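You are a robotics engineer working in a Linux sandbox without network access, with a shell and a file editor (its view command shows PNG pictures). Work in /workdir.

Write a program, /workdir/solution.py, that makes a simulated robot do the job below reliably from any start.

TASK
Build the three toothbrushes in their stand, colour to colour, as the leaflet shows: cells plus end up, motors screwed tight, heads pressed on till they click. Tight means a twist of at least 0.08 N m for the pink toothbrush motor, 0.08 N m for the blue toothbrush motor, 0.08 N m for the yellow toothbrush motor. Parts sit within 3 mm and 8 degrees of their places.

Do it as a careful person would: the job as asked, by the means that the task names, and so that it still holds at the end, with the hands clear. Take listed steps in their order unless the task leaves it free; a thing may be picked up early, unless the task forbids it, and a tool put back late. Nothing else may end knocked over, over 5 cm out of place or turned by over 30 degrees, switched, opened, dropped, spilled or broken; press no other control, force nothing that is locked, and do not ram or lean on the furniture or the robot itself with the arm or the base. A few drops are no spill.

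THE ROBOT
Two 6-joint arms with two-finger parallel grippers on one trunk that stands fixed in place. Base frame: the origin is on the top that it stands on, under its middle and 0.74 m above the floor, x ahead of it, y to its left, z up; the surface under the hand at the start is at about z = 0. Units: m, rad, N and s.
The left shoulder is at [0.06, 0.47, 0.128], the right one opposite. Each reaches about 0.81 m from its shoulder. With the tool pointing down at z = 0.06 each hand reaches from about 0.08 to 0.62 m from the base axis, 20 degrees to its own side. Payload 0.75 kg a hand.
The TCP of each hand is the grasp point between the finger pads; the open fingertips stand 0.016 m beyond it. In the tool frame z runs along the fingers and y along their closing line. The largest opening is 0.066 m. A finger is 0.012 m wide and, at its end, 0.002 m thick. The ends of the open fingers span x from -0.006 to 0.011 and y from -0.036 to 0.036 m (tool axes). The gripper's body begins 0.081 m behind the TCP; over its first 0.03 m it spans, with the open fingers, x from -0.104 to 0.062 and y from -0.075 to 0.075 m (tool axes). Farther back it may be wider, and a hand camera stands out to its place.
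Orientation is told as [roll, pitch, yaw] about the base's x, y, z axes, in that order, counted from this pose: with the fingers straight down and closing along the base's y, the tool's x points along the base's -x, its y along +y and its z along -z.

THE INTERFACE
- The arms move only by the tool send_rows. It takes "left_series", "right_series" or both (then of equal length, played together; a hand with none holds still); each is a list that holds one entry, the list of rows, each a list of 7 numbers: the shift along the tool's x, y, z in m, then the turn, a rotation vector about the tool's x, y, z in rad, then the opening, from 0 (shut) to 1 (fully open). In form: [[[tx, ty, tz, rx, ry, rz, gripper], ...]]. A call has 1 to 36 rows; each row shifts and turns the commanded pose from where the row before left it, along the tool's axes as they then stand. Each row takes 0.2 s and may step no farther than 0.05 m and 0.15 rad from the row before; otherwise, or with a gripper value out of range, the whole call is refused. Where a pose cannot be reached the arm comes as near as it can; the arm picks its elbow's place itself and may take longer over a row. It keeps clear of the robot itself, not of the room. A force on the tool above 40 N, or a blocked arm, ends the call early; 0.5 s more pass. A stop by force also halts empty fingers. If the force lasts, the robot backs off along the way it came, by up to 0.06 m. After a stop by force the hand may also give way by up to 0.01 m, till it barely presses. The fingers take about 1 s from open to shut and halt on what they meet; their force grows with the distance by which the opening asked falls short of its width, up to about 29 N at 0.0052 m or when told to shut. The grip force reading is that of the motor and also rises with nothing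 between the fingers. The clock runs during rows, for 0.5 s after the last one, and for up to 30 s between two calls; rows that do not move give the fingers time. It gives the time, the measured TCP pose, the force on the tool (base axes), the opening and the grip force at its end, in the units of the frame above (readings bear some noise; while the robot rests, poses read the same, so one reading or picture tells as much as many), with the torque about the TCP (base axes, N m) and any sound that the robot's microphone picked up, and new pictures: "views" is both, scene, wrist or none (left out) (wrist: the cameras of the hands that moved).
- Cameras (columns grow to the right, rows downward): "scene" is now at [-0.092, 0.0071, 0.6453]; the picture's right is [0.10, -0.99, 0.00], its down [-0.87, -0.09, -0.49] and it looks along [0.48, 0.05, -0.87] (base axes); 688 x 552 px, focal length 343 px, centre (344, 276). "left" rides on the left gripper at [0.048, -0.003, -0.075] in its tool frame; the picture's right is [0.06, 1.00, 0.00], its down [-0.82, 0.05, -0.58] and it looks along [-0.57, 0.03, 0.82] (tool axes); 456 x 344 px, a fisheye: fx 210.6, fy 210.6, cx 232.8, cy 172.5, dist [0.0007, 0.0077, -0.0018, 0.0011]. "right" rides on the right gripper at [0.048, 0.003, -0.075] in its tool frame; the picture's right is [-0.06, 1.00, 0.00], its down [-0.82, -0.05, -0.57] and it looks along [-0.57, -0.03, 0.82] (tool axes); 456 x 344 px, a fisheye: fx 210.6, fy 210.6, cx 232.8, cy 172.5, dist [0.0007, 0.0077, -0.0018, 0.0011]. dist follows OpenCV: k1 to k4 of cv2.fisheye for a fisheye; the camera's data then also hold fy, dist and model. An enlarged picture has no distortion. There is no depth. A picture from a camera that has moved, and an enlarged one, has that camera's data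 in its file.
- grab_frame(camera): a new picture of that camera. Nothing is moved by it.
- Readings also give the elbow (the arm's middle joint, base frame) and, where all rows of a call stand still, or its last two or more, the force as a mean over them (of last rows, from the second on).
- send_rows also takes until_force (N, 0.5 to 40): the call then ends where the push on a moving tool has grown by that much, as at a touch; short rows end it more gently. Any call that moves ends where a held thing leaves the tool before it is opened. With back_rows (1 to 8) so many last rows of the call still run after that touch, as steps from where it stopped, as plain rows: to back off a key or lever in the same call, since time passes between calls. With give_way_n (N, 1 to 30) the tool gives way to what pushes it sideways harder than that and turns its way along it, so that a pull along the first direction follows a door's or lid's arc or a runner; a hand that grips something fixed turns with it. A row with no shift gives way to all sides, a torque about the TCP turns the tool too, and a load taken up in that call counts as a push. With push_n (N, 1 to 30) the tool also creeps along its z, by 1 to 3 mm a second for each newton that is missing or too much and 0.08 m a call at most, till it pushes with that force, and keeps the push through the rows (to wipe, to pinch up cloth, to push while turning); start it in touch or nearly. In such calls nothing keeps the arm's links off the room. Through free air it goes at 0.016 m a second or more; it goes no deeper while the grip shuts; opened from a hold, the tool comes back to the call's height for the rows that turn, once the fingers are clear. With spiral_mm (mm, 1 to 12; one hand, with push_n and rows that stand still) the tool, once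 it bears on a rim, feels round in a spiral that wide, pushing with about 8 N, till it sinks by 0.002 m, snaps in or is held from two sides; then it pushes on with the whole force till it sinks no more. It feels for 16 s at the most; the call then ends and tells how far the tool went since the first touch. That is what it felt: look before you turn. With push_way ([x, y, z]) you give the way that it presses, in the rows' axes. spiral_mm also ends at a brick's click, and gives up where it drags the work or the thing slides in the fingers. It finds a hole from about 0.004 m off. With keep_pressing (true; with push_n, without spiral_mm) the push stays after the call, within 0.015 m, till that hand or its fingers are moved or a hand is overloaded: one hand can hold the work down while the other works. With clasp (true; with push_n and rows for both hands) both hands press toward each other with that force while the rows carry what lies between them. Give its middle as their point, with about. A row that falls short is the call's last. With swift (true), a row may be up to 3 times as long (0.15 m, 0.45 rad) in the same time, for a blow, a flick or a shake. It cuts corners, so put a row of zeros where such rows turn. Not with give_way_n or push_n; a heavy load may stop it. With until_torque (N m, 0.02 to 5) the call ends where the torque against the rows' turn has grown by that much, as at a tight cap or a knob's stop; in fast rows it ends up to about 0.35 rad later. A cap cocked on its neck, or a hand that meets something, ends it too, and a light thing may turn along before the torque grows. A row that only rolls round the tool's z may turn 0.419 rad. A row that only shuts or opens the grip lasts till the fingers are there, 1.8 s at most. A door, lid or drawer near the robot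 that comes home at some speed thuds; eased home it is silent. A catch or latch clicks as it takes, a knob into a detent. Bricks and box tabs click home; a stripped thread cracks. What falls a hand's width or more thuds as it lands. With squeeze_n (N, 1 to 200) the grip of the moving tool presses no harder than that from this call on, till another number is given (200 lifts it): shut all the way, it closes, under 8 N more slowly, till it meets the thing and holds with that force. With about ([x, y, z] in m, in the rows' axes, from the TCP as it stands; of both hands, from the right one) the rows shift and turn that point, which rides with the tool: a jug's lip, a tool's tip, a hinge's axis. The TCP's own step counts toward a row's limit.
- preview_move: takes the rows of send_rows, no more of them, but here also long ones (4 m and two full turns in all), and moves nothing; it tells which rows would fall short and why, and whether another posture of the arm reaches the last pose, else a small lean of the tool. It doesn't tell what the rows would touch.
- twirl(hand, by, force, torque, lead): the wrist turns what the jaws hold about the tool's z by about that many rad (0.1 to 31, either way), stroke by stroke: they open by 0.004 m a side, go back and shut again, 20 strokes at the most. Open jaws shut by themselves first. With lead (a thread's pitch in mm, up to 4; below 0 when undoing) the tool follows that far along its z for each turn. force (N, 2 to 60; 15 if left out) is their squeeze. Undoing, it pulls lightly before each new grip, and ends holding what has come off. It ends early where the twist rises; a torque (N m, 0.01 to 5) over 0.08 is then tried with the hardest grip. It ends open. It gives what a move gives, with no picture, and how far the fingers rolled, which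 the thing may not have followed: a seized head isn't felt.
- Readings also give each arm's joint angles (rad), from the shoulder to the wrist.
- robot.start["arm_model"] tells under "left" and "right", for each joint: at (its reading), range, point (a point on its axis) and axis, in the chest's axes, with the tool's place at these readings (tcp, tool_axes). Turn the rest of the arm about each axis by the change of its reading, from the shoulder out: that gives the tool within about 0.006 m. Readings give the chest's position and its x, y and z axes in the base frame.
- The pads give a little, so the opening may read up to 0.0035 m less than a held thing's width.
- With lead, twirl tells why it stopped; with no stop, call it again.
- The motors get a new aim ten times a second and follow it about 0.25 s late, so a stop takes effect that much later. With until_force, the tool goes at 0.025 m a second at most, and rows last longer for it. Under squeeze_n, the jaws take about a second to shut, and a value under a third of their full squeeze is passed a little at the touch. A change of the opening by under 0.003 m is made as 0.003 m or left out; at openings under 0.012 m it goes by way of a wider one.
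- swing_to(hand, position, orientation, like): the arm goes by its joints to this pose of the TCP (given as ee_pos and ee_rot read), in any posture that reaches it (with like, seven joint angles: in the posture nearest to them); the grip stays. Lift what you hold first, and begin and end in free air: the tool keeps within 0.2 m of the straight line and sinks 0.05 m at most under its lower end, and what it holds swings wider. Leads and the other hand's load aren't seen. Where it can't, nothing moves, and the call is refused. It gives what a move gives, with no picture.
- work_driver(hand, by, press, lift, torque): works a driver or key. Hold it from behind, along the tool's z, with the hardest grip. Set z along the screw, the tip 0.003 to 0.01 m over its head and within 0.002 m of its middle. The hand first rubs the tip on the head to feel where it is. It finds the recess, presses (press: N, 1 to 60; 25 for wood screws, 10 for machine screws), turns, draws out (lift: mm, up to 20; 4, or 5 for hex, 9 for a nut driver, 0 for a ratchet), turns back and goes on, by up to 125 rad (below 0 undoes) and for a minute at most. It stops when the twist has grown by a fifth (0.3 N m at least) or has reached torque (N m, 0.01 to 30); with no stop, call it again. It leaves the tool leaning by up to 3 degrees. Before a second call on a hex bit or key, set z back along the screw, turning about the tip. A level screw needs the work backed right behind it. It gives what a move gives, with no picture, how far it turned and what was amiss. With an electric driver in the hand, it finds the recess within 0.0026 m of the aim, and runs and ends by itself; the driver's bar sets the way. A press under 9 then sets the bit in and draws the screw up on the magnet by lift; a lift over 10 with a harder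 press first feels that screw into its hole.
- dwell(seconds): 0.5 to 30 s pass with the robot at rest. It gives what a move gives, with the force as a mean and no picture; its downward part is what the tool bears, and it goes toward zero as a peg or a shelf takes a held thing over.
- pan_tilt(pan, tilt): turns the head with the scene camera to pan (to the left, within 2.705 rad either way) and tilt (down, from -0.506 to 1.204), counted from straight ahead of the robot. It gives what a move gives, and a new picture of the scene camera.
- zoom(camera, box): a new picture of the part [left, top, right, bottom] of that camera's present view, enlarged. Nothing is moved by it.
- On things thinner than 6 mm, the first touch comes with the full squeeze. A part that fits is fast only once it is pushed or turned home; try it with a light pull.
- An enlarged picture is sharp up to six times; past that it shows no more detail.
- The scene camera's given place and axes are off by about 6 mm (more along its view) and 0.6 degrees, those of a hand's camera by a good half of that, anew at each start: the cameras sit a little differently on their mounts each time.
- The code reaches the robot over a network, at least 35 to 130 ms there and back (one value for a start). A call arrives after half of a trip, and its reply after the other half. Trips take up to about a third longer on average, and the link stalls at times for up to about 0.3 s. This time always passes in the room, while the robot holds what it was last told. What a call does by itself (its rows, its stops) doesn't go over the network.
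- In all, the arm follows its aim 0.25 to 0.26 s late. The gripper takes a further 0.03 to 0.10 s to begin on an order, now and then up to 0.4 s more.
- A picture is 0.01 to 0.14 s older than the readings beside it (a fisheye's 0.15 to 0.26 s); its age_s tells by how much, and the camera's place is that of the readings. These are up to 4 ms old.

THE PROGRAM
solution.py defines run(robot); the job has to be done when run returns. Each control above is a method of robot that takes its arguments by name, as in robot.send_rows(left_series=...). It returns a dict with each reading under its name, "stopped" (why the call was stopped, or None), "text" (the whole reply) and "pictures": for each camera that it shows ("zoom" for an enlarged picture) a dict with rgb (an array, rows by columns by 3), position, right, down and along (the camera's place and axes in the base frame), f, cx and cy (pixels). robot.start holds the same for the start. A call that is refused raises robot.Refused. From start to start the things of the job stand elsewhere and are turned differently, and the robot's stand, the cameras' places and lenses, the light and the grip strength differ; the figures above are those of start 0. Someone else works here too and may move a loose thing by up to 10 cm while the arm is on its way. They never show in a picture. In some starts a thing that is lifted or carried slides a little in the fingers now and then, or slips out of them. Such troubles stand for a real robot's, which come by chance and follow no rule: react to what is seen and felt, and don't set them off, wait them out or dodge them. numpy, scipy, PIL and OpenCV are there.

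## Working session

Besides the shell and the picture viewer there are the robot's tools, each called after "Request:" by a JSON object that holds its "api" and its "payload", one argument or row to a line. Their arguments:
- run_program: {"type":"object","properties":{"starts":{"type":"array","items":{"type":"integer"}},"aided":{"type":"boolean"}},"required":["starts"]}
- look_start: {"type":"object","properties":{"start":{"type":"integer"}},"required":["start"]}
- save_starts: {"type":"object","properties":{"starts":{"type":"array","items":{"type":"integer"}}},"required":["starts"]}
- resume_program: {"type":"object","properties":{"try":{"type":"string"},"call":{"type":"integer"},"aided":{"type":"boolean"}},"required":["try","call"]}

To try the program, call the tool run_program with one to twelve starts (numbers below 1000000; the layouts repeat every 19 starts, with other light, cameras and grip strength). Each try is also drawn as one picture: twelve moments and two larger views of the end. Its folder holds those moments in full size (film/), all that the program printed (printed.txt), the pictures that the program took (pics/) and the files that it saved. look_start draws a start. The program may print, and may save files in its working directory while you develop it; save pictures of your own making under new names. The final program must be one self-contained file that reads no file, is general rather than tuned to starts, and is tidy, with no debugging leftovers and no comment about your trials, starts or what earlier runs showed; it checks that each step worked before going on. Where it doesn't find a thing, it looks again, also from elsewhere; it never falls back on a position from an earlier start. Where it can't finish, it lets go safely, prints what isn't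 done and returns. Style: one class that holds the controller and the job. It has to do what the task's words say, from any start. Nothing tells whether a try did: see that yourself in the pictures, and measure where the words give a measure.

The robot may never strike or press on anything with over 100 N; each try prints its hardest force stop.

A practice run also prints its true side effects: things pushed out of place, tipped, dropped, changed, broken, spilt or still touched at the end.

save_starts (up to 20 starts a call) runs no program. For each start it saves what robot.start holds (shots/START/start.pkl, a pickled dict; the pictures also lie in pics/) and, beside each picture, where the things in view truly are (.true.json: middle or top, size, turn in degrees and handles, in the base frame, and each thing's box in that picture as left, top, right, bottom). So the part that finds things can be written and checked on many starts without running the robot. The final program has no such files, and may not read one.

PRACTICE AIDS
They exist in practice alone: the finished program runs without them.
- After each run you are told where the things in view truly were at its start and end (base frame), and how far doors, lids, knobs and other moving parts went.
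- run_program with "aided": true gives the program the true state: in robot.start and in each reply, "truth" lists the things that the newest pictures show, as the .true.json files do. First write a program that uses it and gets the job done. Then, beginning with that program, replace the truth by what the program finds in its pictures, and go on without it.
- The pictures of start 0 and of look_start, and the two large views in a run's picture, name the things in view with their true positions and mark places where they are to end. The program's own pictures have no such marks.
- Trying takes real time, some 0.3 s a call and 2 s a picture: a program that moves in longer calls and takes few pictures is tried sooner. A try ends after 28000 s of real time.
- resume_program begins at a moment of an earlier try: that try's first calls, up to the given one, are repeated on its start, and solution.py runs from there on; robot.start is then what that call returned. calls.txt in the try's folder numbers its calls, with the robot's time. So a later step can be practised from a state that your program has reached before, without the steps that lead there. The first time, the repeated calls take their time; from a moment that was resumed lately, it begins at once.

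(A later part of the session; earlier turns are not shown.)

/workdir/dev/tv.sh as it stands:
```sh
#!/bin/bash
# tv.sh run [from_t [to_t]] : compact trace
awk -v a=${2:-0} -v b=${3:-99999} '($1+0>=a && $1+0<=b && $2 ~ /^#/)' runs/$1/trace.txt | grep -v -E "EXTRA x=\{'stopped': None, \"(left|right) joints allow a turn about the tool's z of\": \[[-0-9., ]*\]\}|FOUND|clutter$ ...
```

```bash
cd /workdir; X="look|travelled" W=200 dev/tv.sh 020_start0 60 400 | head -120
```

```text
 61.9 #55 lined log=[1.4 0.8 0.1] h=2.5
 63.9 #57 sunk d=[ 0.3 0.7 -4.5]
 65.0 #58 lower z=36.5 d=[-0.1 -0.4 4.2] F=[ 3.2 -9.3 0.6]
 66.5 #61 load part=yellow handle hits=171 share=0.579 d=[-0.2 -0.1 0. 1.4 -4.1 -5. ] pic=3
 70.4 #65 lined log=[1. 0.8 0.9 0.1] h=2.1
 72.2 #67 sunk d=[-0.1 0.4 -6.2]
 73.3 #68 lower z=34.8 d=[-0.3 -0.4 3.4] F=[ 3.7 -10.2 0.1]
 74.4 #69 lower z=29.2 d=[ 0.1 -0.1 3.7] F=[ 2.1 -9.1 0.1]
 75.5 #70 lower z=26 d=[-0.3 0.5 0.3] F=[-1.1 1.8 0.5]
 76.5 #71 opened d=[-0.5 -0.3 -1.7 0. 0. 0.1]
 78.6 #74 refit part=yellow handle hits=219 share=0.813 d=[ -0.1 -0.6 -0.4 -8.6 1.3 -10.6] mid=[ -0.3 -61.9 61. ] spin=-0.486 tilt=0.452 true=[ -1. -62. 61.]y-90.0t0 pic=4
 80.1 #75 CHECKPOINT what=cell cpu=12
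 80.1 #75 MOVE part=dry cell arm=left cost=0.467 lean=0 w=14 pocket=2 goal=[ 0. -62. 60.]
 83.3 #78 refit part=dry cell hits=103 share=0.739 d=[ 0.1 -0.3 -0.1 -13.4 2.6 0. ] mid=[-27.9 159.1 39. ] spin=8.49e-05 tilt=0.424 true=[-28. 159. 39.]y28.0t0 pic=5
 86.7 #81 near d=[ 0.2 -0.2 0.1 -0.6 0.9 -1.1] op=26.1
 87.6 #82 at d=[ 0.2 -0.3 -0.5 -0.6 0.7 -2.7]
 88.8 #83 shut op=12.5 d=[ 0.4 -0.1 -1.4 4.9 -4.1 1.2]
 95.6 #87 load part=dry cell hits=112 share=0.665 d=[-0.3 0.4 0.6 -8. -0.1 2.2] pic=6
 95.6 #87 refit part=yellow handle hits=94.8 share=0.839 d=[ 0.1 0.8 0.2 7.2 0.2 -3.7] mid=[ -0.2 -61.3 61.1] spin=-0.697 tilt=0.252 true=[ -1. -62. 61.]y-90.0t0 pic=7
 100.5 #92 lined log=[2.1 0.6 1.6 2. 0.5] h=9.62
 102.4 #94 sunk d=[ 0.1 0.7 -1.1]
 103.6 #97 load part=dry cell hits=109 share=0.677 d=[ -1.6 0.7 -0.4 -16.4 -35.4 2.5] pic=8
 103.6 #97 refit part=yellow handle hits=103 share=0.832 d=[ 0.2 -0.1 0. 1. 0.3 -2.7] mid=[ -0. -61.4 61.2] spin=-0.85 tilt=0.28 true=[ 0. -62. 61.]y-91.0t0 pic=9
 107.5 #101 lined log=[0.9 1.2 0.6 0.2] h=4.79
 109.3 #103 sunk d=[ 0.8 0.8 -4.7]
 110.3 #104 lower z=82.3 d=[ 0.1 -0. -0.4] F=[ 3.1 -8.9 1.6]
 111.4 #105 lower z=72.9 d=[-0.1 -0.1 -1.1] F=[ 0.3 -0.6 2.1]
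 112.5 #106 lower z=62.8 d=[-0.2 -0.4 -1.8] F=[ 0.1 -1.2 1.5]
 113.3 #107 lower z=60 d=[-0.2 -0.4 -2.1] F=[ 0.3 -1.2 2.2]
 114.3 #108 opened d=[ 0.5 0.3 -0.4 1.4 -2.8 -2. ]
 116.4 #111 refit part=dry cell hits=22.9 share=0.449 d=[-0.1 -0.1 -0.7 2.9 -3.1 -1.3] mid=[ -0.1 -62.1 82.2] spin=105 tilt=0.0621 true=[ -1. -62. 82.]y133.0t0 pic=10
 117.9 #112 CHECKPOINT what=motor cpu=13
 117.9 #112 MOVE part=yellow motor arm=right cost=4.07 lean=72 w=8 pocket=2 goal=[ 0. -62. 94.]
 129.0 #116 refit part=yellow motor hits=187 share=0.886 d=[0.1 1.1 1.5 8. 1.7 2. ] mid=[ 35.9 -198.6 27. ] spin=99.8 tilt=89.8 true=[ 36. -200. 26.]y-168.0t90 pic=11
 130.5 #117 CHECKPOINT what=motor cpu=14.4
 130.5 #117 MOVE part=yellow motor arm=right cost=3.67 lean=72 w=8 pocket=2 goal=[ 0. -62. 94.]
 132.8 #120 refit part=yellow motor hits=189 share=0.915 d=[-0.1 -0.1 0. 0.2 0. 0.7] mid=[ 35.8 -198.7 27. ] spin=99.9 tilt=89.8 true=[ 36. -200. 26.]y-168.0t90 pic=12
 137.5 #124 near d=[ 0.7 -0.2 1.1 1.6 -1.3 0.3] op=14.4
 138.4 #125 at d=[-0.3 -0.3 -0.6 1.9 2.8 -3.4]
 139.4 #126 shut op=6.6 d=[-1.1 -0.8 -2.4 -5.4 5.2 -2.8]
 150.9 #131 load part=yellow motor hits=54.7 share=0.542 d=[ 0.1 -0.5 -0.1 1.4 -3.4 6.9] pic=13
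 150.9 #131 refit part=yellow handle hits=23.9 share=0.498 d=[ 0.1 -0.3 0. -0.9 -13.2 -4.7] mid=[ -0.4 -61.7 61.2] spin=-1.12 tilt=0.492 true=[ 0. -62. 61.]y-91.0t0 pic=14
 153.1 #133 lined log=[0.7 0.3] h=5.35
 154.8 #135 sunk d=[-0.5 -0.4 -4.6]
 155.9 #136 lower z=94 d=[-0.6 0.5 1.1] F=[ 1.6 -1.9 3.9]
 156.9 #137 opened d=[-0.3 0.5 -0.4 1.6 -1.8 -0.7]
 159.0 #140 refit part=yellow motor hits=162 share=0.782 d=[ 0.4 -1. -0.2 2.9 2.4 5.2] mid=[ 0.3 -62.2 135.9] spin=105 tilt=0.578 true=[ 0. -62. 135.]y-91.0t0 pic=15
 160.5 #141 CHECKPOINT what=motor cpu=16.1
 160.5 #141 SCREW arm=right cost=0.0104
 166.6 #144 refit part=yellow motor hits=111 share=0.585 d=[ -0.3 0.5 -0.7 4.9 -9.2 -10.7] mid=[ -0.4 -61.9 135.2] spin=105 tilt=0.614 true=[ 0. -62. 135.]y-91.0t0 pic=16
 245.8 #151 twirled d=[ 0.5 -1.4 -14.1 16.4 34.9 -2771.6] op=65.9 x={'fingers rolled': 15.359, 'strokes': 6} text=t: 245.8
 256.6 #156 refit part=yellow motor hits=97.5 share=0.574 d=[ 0.7 -0.2 1.2 3.7 0.1 -2.6] mid=[ 0.3 -62.3 130.2] spin=104 tilt=0.825 true=[ 0. -62. 130.]y117.0t0 pic=17
 258.2 #157 CHECKPOINT what=ring cpu=16.6
 258.2 #157 MOVE part=yellow ring arm=right cost=0.781 lean=0 w=18 pocket=2 goal=[ 0. -62. 150.]
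 262.8 #160 refit part=yellow ring hits=117 share=0.777 d=[ 0.4 -0.7 -1.5 3.7 -14.8 0. ] mid=[ -59.5 -247.9 16.4] spin=-0.00137 tilt=0.842 true=[ -60. -247. 18.]y-90.0t0 pic=18
 266.2 #163 near d=[ 0.1 -0.6 0.1 -1.6 0.5 -1.9] op=30
 267.0 #164 at d=[-0.1 0.2 -0.7 3.2 -3. 2.5]
 268.2 #165 shut op=15.6 d=[-0.2 -0.3 -1.3 1. -1.6 8.5]
 275.1 #169 load part=yellow ring hits=104 share=0.603 d=[-0.8 -0.1 1.3 2.9 0. -0.9] pic=19
 275.1 #169 refit part=yellow motor hits=72.5 share=0.529 d=[-0.3 -0.4 -0.1 -0.8 9.1 -4.2] mid=[ 0.5 -62.7 130.1] spin=104 tilt=0.905 true=[ 0. -62. 130.]y117.0t0 pic=20
 277.4 #171 lined log=[1.3 0.3] h=6.5
 279.1 #173 sunk d=[ 0.6 0.3 -4.9]
 280.2 #174 lower z=156 d=[-1.1 0.3 1. ] F=[2.8 6.1 2. ]
 281.2 #175 lower z=150 d=[-0.7 1. 1.4] F=[3. 6.1 1.4]
 282.7 #176 opened d=[ 0.1 0.2 -0.3 2.4 -1.5 -0.2]
 284.7 #179 refit part=yellow ring hits=54.7 share=0.659 d=[ 0.9 0.5 -5.1 -2.4 8.7 -3. ] mid=[ 1. -61.7 150.3] spin=89.8 tilt=0.452 true=[ 1. -62. 153.]y-7.0t0 pic=21
 286.2 #180 CHECKPOINT what=head cpu=17.2
 286.2 #180 MOVE part=yellow head arm=right cost=1.16 lean=12 w=14 pocket=2 goal=[ 0. -62. 156.]
 295.3 #184 refit part=yellow head hits=122 share=0.603 d=[-0.2 -0.5 0.6 -3.8 4.2 6.2] mid=[ 0. -135.5 52.4] spin=-0.26 tilt=0.537 true=[ -2. -135. 52.]y-90.0t0 pic=22
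 300.3 #187 near d=[-1.5 0.4 -1.2 0.7 1.7 2.8] op=25.7
 304.6 #192 at d=[ 0.1 0.1 0.1 0.3 -0.4 -4.8]
 305.6 #193 shut op=12.9 d=[ 0.5 0.1 0.1 -1.9 1.7 -11.3]
 310.6 #197 load part=yellow head hits=159 share=0.416 d=[ -0.1 -0.4 0.6 14.4 -5.9 -13.9] pic=23
 310.6 #197 load part=yellow head hits=159 share=0.415 d=[ -0.1 -0.4 0.6 14.4 -5.8 -14.1] pic=24
 310.6 #197 refit part=yellow motor hits=17.9 share=0.381 d=[ 0.1 -0.1 0. 0.4 6.2 -1. ] mid=[ 0.8 -62.8 130.1] spin=104 tilt=1.14 true=[ 0. -62. 130.]y117.0t0 pic=25
 312.4 #200 load part=yellow head hits=152 share=0.397 d=[-0.1 -0.3 0.6 11.9 -5. -5.4] pic=26
 312.4 #200 load part=yellow head hits=156 share=0.407 d=[-0.1 -0.3 0.6 12.1 -5.2 -6.2] pic=27
 312.4 #200 refit part=yellow motor hits=18.3 share=0.389 d=[ 0.2 0.1 0. -1.4 7.1 0.2] mid=[ 0.9 -62.6 130.1] spin=104 tilt=1.12 true=[ 0. -62. 130.]y117.0t0 pic=28
 314.1 #201 lined log=[0.3] h=5.49
 315.9 #203 sunk d=[ 0.3 0.9 -3.3]
 316.8 #204 lower z=162 d=[0.3 0.9 4.1] F=[1.1 5.1 3.4]
 318.0 #207 load part=yellow head hits=153 share=0.402 d=[-0.1 -0.4 0.7 13.7 -4.4 -5.9] pic=29
 318.0 #207 load part=yellow head hits=153 share=0.403 d=[-0.1 -0.4 0.7 13.7 -4.3 -5.9] pic=30
 318.0 #207 refit part=yellow motor hits=19.4 share=0.44 d=[ 0.3 1.4 -0. -16.4 4.4 0.9] mid=[ 1. -60.6 130.1] spin=104 tilt=0.737 true=[ 0. -62. 130.]y117.0t0 pic=31
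 319.8 #210 load part=yellow head hits=158 share=0.414 d=[ -0.1 -0.4 0.6 15.8 -5.9 -11.6] pic=32
 319.8 #210 load part=yellow head hits=157 share=0.411 d=[ -0.1 -0.4 0.6 16.1 -5.9 -12.5] pic=33
 319.8 #210 refit part=yellow motor hits=19.3 share=0.402 d=[ 0.2 0.2 0. -1.7 1.8 0.6] mid=[ 0.8 -62.4 130.1] spin=104 tilt=0.885 true=[ 0. -62. 130.]y117.0t0 pic=34
 326.9 #217 lined log=[1.2 1.2 1.2 1. 0.5 0.7 0.2] h=3.74
 328.6 #219 sunk d=[ 0.2 1.3 -3.5]
 329.5 #220 lower z=162 d=[-0.7 1. 3.9] F=[1.9 4.9 3. ]
 330.6 #221 press at=[ 1. -63. 166.] F=[0.6 0. 4.8] x={} trim=[ 3.8 6.9 -0.7 -0.9 5.3 6.2]
 331.6 #222 press at=[ -0.1 -64.2 163.9] F=[-1.7 -2.2 4.5] x={} trim=[ 2.4 7.6 -1.2 0.3 0.7 3.3]
 332.7 #223 press at=[ 0.7 -62.4 163.4] F=[-0.4 -1. 5.5] x={} trim=[ 2.3 6.9 4.2 -1.4 -2.1 1.9]
 333.7 #224 press at=[ 2.5 -60.9 162.4] F=[ 1. 1.8 11.4] x={} trim=[2.6 6. 7.7 0.7 6.6 0.3]
 334.8 #225 press at=[ -0.1 -64.1 162.4] F=[1.6 4.6 3.3] x={} trim=[ 2.4 9.9 8.9 -1. 0.3 4.6]
 336.0 #226 press at=[ 0.7 -63.1 161.9] F=[-0.2 -1.3 10.2] x={} trim=[ 2.7 14.7 6.3 -2.6 4.6 4.2]
 336.8 #227 press at=[ 1.2 -62. 161.9] F=[-1.6 -3.6 7.9] x={} trim=[ 3.2 15.6 10.4 -4.1 6. 3.8]
 338.0 #228 EXTRA x={'heard': 'snap'}
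 338.0 #228 press at=[ 0.8 -63.7 157.8] F=[-0.3 0.2 9.9] x={'heard': 'snap'} trim=[ 4.3 12.5 8.6 -5.4 5.6 3.8]
 339.1 #229 press at=[ 0.5 -64.3 158. ] F=[1.7 2.7 4.9] x={} trim=[ 2.9 21.4 2.5 -1.8 9. 4.6]
 340.1 #230 press at=[ 1.9 -60.8 157.6] F=[-0.7 -3.3 9. ] x={} trim=[ 3. 16.6 13.8 -1.8 7.4 5. ]
 341.2 #231 press at=[ 0.2 -64.6 157.8] F=[1.4 4.3 8.7] x={} trim=[ 2.3 24.4 9.9 -0.4 6.5 2.2]
 342.2 #232 press at=[ 1.7 -60.8 157.5] F=[-1.6 -2.2 12.6] x={} trim=[ 2.1 21.1 19.1 -0.7 7.5 0.4]
 344.1 #234 opened d=[ 0.1 0.1 0. 0. -0. 0. ]
 346.8 #237 refit part=yellow head hits=29.8 share=0.15 d=[-0.4 0.4 3.1 -4.2 -4. -6.3] mid=[ 1.5 -59.5 198.6] spin=-0.353 tilt=0.429 true=[ -2. -63. 195.]y-90.0t1 pic=35
 348.3 #238 CHECKPOINT what=head cpu=18.7
```

```bash
cd /workdir; X="look|travelled" W=260 dev/tv.sh 021_start0 | head -40; cat dev/lib.py | head -60; cat dev/truth.py; python3 dev/truth.py | head -30 | cut -c1-220
```

```text
 173.8 #3 refit part=yellow motor hits=102 share=0.55 d=[-0.4 0.4 -0.7 4.6 -9.5 -6.2] mid=[ -0.4 -62. 135.2] spin=105 tilt=0.597 true=[ 0. -62. 135.]y-91.0t0 pic=16
 259.7 #10 twirled d=[ 5.2 -2. -11.7 8.5 -39.2 1849. ] op=65.9 x={'fingers rolled': 9.006, 'strokes': 4}
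 268.1 #15 refit part=yellow motor hits=108 share=0.582 d=[0.5 0.1 0.3 4.6 0. 3.2] mid=[ 0.1 -62. 132.5] spin=105 tilt=0.859 true=[ 0. -62. 132.]y119.0t0 pic=17
 323.2 #19 twirled d=[ -0.9 -5.1 -9.8 1.1 12.9 -2704. ] op=65.9 x={'fingers rolled': 9.006, 'strokes': 4}
 333.5 #24 refit part=yellow motor hits=106 share=0.591 d=[ 0.2 -0.1 0.2 0.6 -0.1 -2.5] mid=[ 0.2 -62.1 129.6] spin=105 tilt=0.896 true=[ 0. -62. 129.]y-32.0t0 pic=18
 378.7 #29 STOP why=the twist at the wrist rose to the torque asked for
 378.7 #29 twirled d=[ -0.8 -1.2 -9.3 15. -20. -232.4] op=65.9 x={'stopped': 'the twist at the wrist rose to the torque asked for', 'fingers rolled': 4.171, 'strokes': 4}
 383.6 #34 refit part=yellow motor hits=110 share=0.6 d=[ 0.2 -0.3 -1. -2.7 0.2 -0.7] mid=[ 0.4 -62.4 128. ] spin=105 tilt=0.739 true=[ 0. -62. 128.]y81.0t0 pic=19
 399.6 #37 STOP why=the twist at the wrist rose to the torque asked for
 399.6 #37 twirled d=[ -0.5 -0.6 -1.3 -5.2 -2.8 -146.4] op=35.1 x={'stopped': 'the twist at the wrist rose to the torque asked for', 'fingers rolled': 0.087, 'strokes': 2}
 403.8 #42 refit part=yellow motor hits=111 share=0.615 d=[-0.1 0.3 -0.9 -2.7 2.9 -0.4] mid=[ 0.5 -62. 128.1] spin=105 tilt=0.593 true=[ 0. -62. 128.]y81.0t0 pic=20
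 423.1 #49 STOP why=the twist at the wrist rose to the torque asked for
 423.1 #49 twirled d=[ -0.1 -0. 0.7 -6.3 -3.2 -178.9] op=34.7 x={'stopped': 'the twist at the wrist rose to the torque asked for', 'fingers rolled': 0.087, 'strokes': 2}
 427.4 #54 refit part=yellow motor hits=113 share=0.604 d=[ 0. -0. -0.7 1.5 -0.5 -6.7] mid=[ 0.5 -62.1 128.3] spin=104 tilt=0.671 true=[ 0. -62. 128.]y80.0t0 pic=21
import numpy as np, time, pickle
from scipy.spatial.transform import Rotation as Rot
np.set_printoptions(precision=4,suppress=True,linewidth=200)
R0=np.diag([-1.,1,-1])
def pose(r,h):
    T=np.eye(4); T[:3,3]=r[h+'_ee_pos']; T[:3,:3]=Rot.from_euler('xyz',r[h+'_ee_rot']).as_matrix()@R0
    return T
def mk(p,yaw=0,tilt=0,side=0):
    T=np.eye(4); T[:3,3]=p
    T[:3,:3]=Rot.from_euler('ZYX',[yaw,tilt,side],degrees=True).as_matrix()@R0
    return T
class Logger:
    def __init__(s,robot):
        s._r=robot; s.start=robot.start; s.Refused=robot.Refused; s._f=open('log.pkl','wb'); s._n=0; s._t0=time.time(); s._p=0
        s._dump('start',{},robot.start)
    def _dump(s,name,kw,r):
        d={k:v for k,v in r.items() if k!='pictures'}
        d['pictures']={c:{k:v for k,v in p.items() if k!='rgb'} for c,p in r.get('pictures',{}).items()}
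        if d['pictures']:
            d['pic']=s._p; s._p+=1
        pickle.dump((s._n,name,kw,d,time.time()-s._t0),s._f); s._f.flush()
    def __getattr__(s,name):
        f=getattr(s._r,name)
        def g(**kw):
            s._n+=1
            r=f(**kw); s._dump(name,kw,r); return r
        return g
def load(run):
    out=[]
    with open(run+'/log.pkl','rb') as f:
        while True:
            try: out.append(pickle.load(f))
            except Exception: break
    return out
class Bot:
    def __init__(s,robot):
        s.r=Logger(robot); s.last=robot.start
        s.cmd={h:pose(s.last,h) for h in('left','right')}; s.grip={'left':1,'right':1}
    def rows(s,h,T,n=None):
        A=s.cmd[h]; d=T[:3,3]-A[:3,3]; w=Rot.from_matrix(A[:3,:3].T@T[:3,:3]).as_rotvec()
        m=int(max(1,np.ceil(np.linalg.norm(d)/0.045),np.ceil(np.linalg.norm(w)/0.145)))
        if n is None: return m
        out=[]
        for i in range(n):
            R=A[:3,:3]@Rot.from_rotvec(w*i/n).as_matrix()
            out.append([*map(float,R.T@d/n),*map(float,w/n),float(s.grip[h])])
        s.cmd[h]=T.copy()
        return out
    def move(s,n=None,kw={},**goal):
        n=n or max(s.rows(h,T) for h,T in goal.items())
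        s.last=s.r.send_rows(**{h+'_series':[s.rows(h,T,n)] for h,T in goal.items()},**kw)
        return s.last
import json,glob,numpy as np
def truth(s):
    out={};
    for f in glob.glob(f'/workdir/shots/{s}/pics/*.true.json'):
        for t in json.load(open(f))['things']: out[(t['name'],tuple(t['centre']))]=t
    return sorted(out.values(),key=lambda t:(t['name'].split()[-1],t['name']))
if __name__=='__main__':
  for s in range(19):
    T=truth(s); hd=[t for t in T if 'pink bristled' in t['name']]
    if not hd: print(s,'?'); continue
    o=np.array(hd[0]['centre'])+[0.002,0.191,-0.052]
    print(s,o[:2].round(3),' '.join(f"{t['name'][0]}{t['name'].split()[-1][0].upper()}({(t['centre'][0]-o[0])*1000:.0f},{(t['centre'][1]-o[1])*1000:.0f},{t['centre'][2]*1000:.0f}"+(f";{t['yaw']:.0f}/{t['tilt']})" if t['tilt'] else ')') for t in T if t['name'].split()[-1] in('handle','motor','cell','ring')))
0 [0.231 0.02 ] tC(-28,159,39) tC(-30,191,39) tC(23,235,39) bH(117,381,12;-138/90) pH(60,191,49) yH(19,162,49) bM(54,68,26;148/90) pM(120,-260,12;32/99) yM(36,-200,26;-168/90) bR(-4,119,18) pR(-42,-166,18) yR(-60,-247,18
1 [0.181 0.07 ] tC(-125,36,7;-89/90) tC(-8,198,39) tC(-18,310,7;1/90) bH(146,245,35) pH(60,191,49) yH(59,78,49) bM(70,-93,27;-151/90) pM(80,-292,21;-137/77) yM(84,-42,27;-144/90) bR(-48,-224,18) pR(-89,-78,18) yR(105,-23
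2 [ 0.181 -0.03 ] tC(-67,-26,39) tC(-91,195,39) tC(-79,288,25) bH(125,286,35) pH(14,186,49) yH(63,-42,49) bM(73,-111,27;150/90) pM(97,-251,27;49/90) yM(60,-191,55) bR(38,-232,18) pR(-65,99,18) yR(56,-306,4;118/180)
3 [0.231 0.02 ] tC(-81,-57,39) tC(8,202,39) tC(-54,279,39) bH(147,269,35) pH(74,92,49) yH(58,35,49) bM(76,-27,27;84/90) pM(-49,-211,27;-130/90) yM(85,-162,27;-133/90) bR(6,-286,8;4/90) pR(-94,-168,18) yR(-68,-266,18)
4 [ 0.181 -0.03 ] tC(-78,60,39) tC(37,257,39) tC(-83,292,25) bH(124,283,35) pH(60,191,49) yH(75,-1,49) bM(60,-135,55) pM(-143,-242,12;38/99) yM(74,-209,27;-149/90) bR(-89,-191,18) pR(-90,-52,18) yR(-38,-215,18)
5 [ 0.181 -0.03 ] tC(-92,-84,39) tC(5,196,39) tC(-67,261,39) bH(160,258,35) pH(62,85,49) yH(60,135,49) bM(32,-139,26;172/90) pM(-85,-185,27;-159/90) yM(60,-191,55) bR(-105,-240,4) pR(-123,-93,4) yR(-64,-227,18)
6 [ 0.181 -0.03 ] tC(-54,36,39) tC(-104,199,25) tC(-13,278,39) bH(117,243,35) pH(22,207,49) yH(27,124,49) bM(49,-36,27;167/90) pM(60,-247,55) yM(33,-188,26;147/90) bR(-108,-194,4) pR(-109,16,8;-98/90) yR(-115,-246,4;146/
7 [0.181 0.02 ] tC(-92,118,39) tC(-7,220,39) tC(-108,242,25) bH(117,324,35) pH(60,191,49) yH(60,135,49) bM(73,-75,27;145/90) pM(48,-273,26;165/99) yM(58,-164,27;-111/90) bR(-56,-260,18) pR(-82,-157,18) yR(112,-258,4;-25/
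8 [ 0.181 -0.03 ] tC(-121,-128,7;-84/90) tC(6,166,39) tC(-51,292,25) bH(131,252,35) pH(15,212,49) yH(64,4,49) bM(60,-135,55) pM(70,-307,12;-96/99) yM(60,-191,55) bR(-9,-278,18) pR(-146,-172,4) yR(-107,-237,8;-90/90)
9 [0.181 0.02 ] tC(-63,146,39) tC(-102,203,25) tC(-100,292,25) bH(144,268,12;78/90) pH(19,138,49) yH(64,2,49) bM(70,-99,27;-171/90) pM(88,-239,25;124/98) yM(60,-191,55) bR(62,-291,4) pR(-150,-168,4) yR(-91,-226,18)
10 [ 0.181 -0.03 ] tC(-57,158,39) tC(-30,191,39) tC(-8,233,39) bH(128,273,35) pH(60,191,49) yH(60,40,49) bM(57,-25,27;-128/90) pM(-163,-220,12;18/99) yM(66,-97,27;-153/90) bR(-3,-294,4) pR(-126,140,4) yR(-88,-270,18)
11 [ 0.181 -0.03 ] tC(-124,-12,7;-83/90) tC(-30,191,39) tC(-1,258,39) bH(66,335,12;-1/90) pH(66,56,49) yH(22,200,49) bM(83,-23,27;-89/90) pM(60,-247,55) yM(60,-191,55) bR(122,-268,4;-71/180) pR(-160,-168,4) yR(-25,-289,4
12 [ 0.181 -0.03 ] tC(-75,-154,39) tC(-69,197,39) tC(-37,309,7;0/90) bH(120,244,35) pH(19,201,49) yH(81,-91,49) bM(73,-10,26;171/90) pM(67,-297,20;-115/111) yM(73,-175,26;-127/90) bR(-60,-191,18) pR(-109,-110,4) yR(-117,
13 [0.231 0.02 ] tC(-54,113,39) tC(-23,209,39) tC(-122,236,7;87/90) bH(134,298,35) pH(82,87,49) yH(13,178,49) bM(34,-179,26;-179/90) pM(76,-275,26;76/90) yM(82,-83,26;-144/90) bR(-38,-211,18) pR(-83,11,18) yR(-3,-292,4)
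14 [ 0.181 -0.03 ] tC(-83,92,39) tC(3,170,39) tC(-84,203,39) bH(83,365,12;162/90) pH(67,18,49) yH(81,163,49) bM(60,-135,55) pM(150,-282,12;168/99) yM(82,-183,27;-102/90) bR(-12,-294,4) pR(-69,127,18) yR(-91,-239,18)
15 [0.281 0.07 ] tC(-60,12,39) tC(-94,206,39) tC(-109,257,25) bH(158,294,12;87/90) pH(60,191,49) yH(75,-30,49) bM(60,-135,55) pM(74,-262,26;157/90) yM(60,-191,55) bR(-36,-196,18) pR(-55,139,18) yR(-94,-273,18)
16 [ 0.181 -0.03 ] tC(-81,3,39) tC(-42,218,39) tC(-93,238,39) bH(72,325,35) pH(63,55,49) yH(31,133,49) bM(68,-83,26;4/90) pM(178,-236,13;-177/90) yM(60,-191,55) bR(-60,-191,18) pR(-65,123,18) yR(-38,-255,18)
17 [ 0.181 -0.03 ] tC(-58,34,39) tC(-2,161,39) tC(-44,216,39) bH(109,289,35) pH(65,87,49) yH(23,216,49) bM(60,-43,27;146/90) pM(90,-300,11;-118/98) yM(64,-113,26;-108/90) bR(-84,-206,18) pR(-157,-154,4) yR(109,-266,8;-83
18 [ 0.181 -0.03 ] tC(-59,109,39) tC(-93,235,39) tC(-103,281,25) bH(89,261,49) pH(65,54,49) yH(27,177,49) bM(74,-59,27;-131/90) pM(62,-298,15;-126/85) yM(60,-191,55) bR(61,-227,18) pR(-134,-94,4) yR(-108,-185,4)
```

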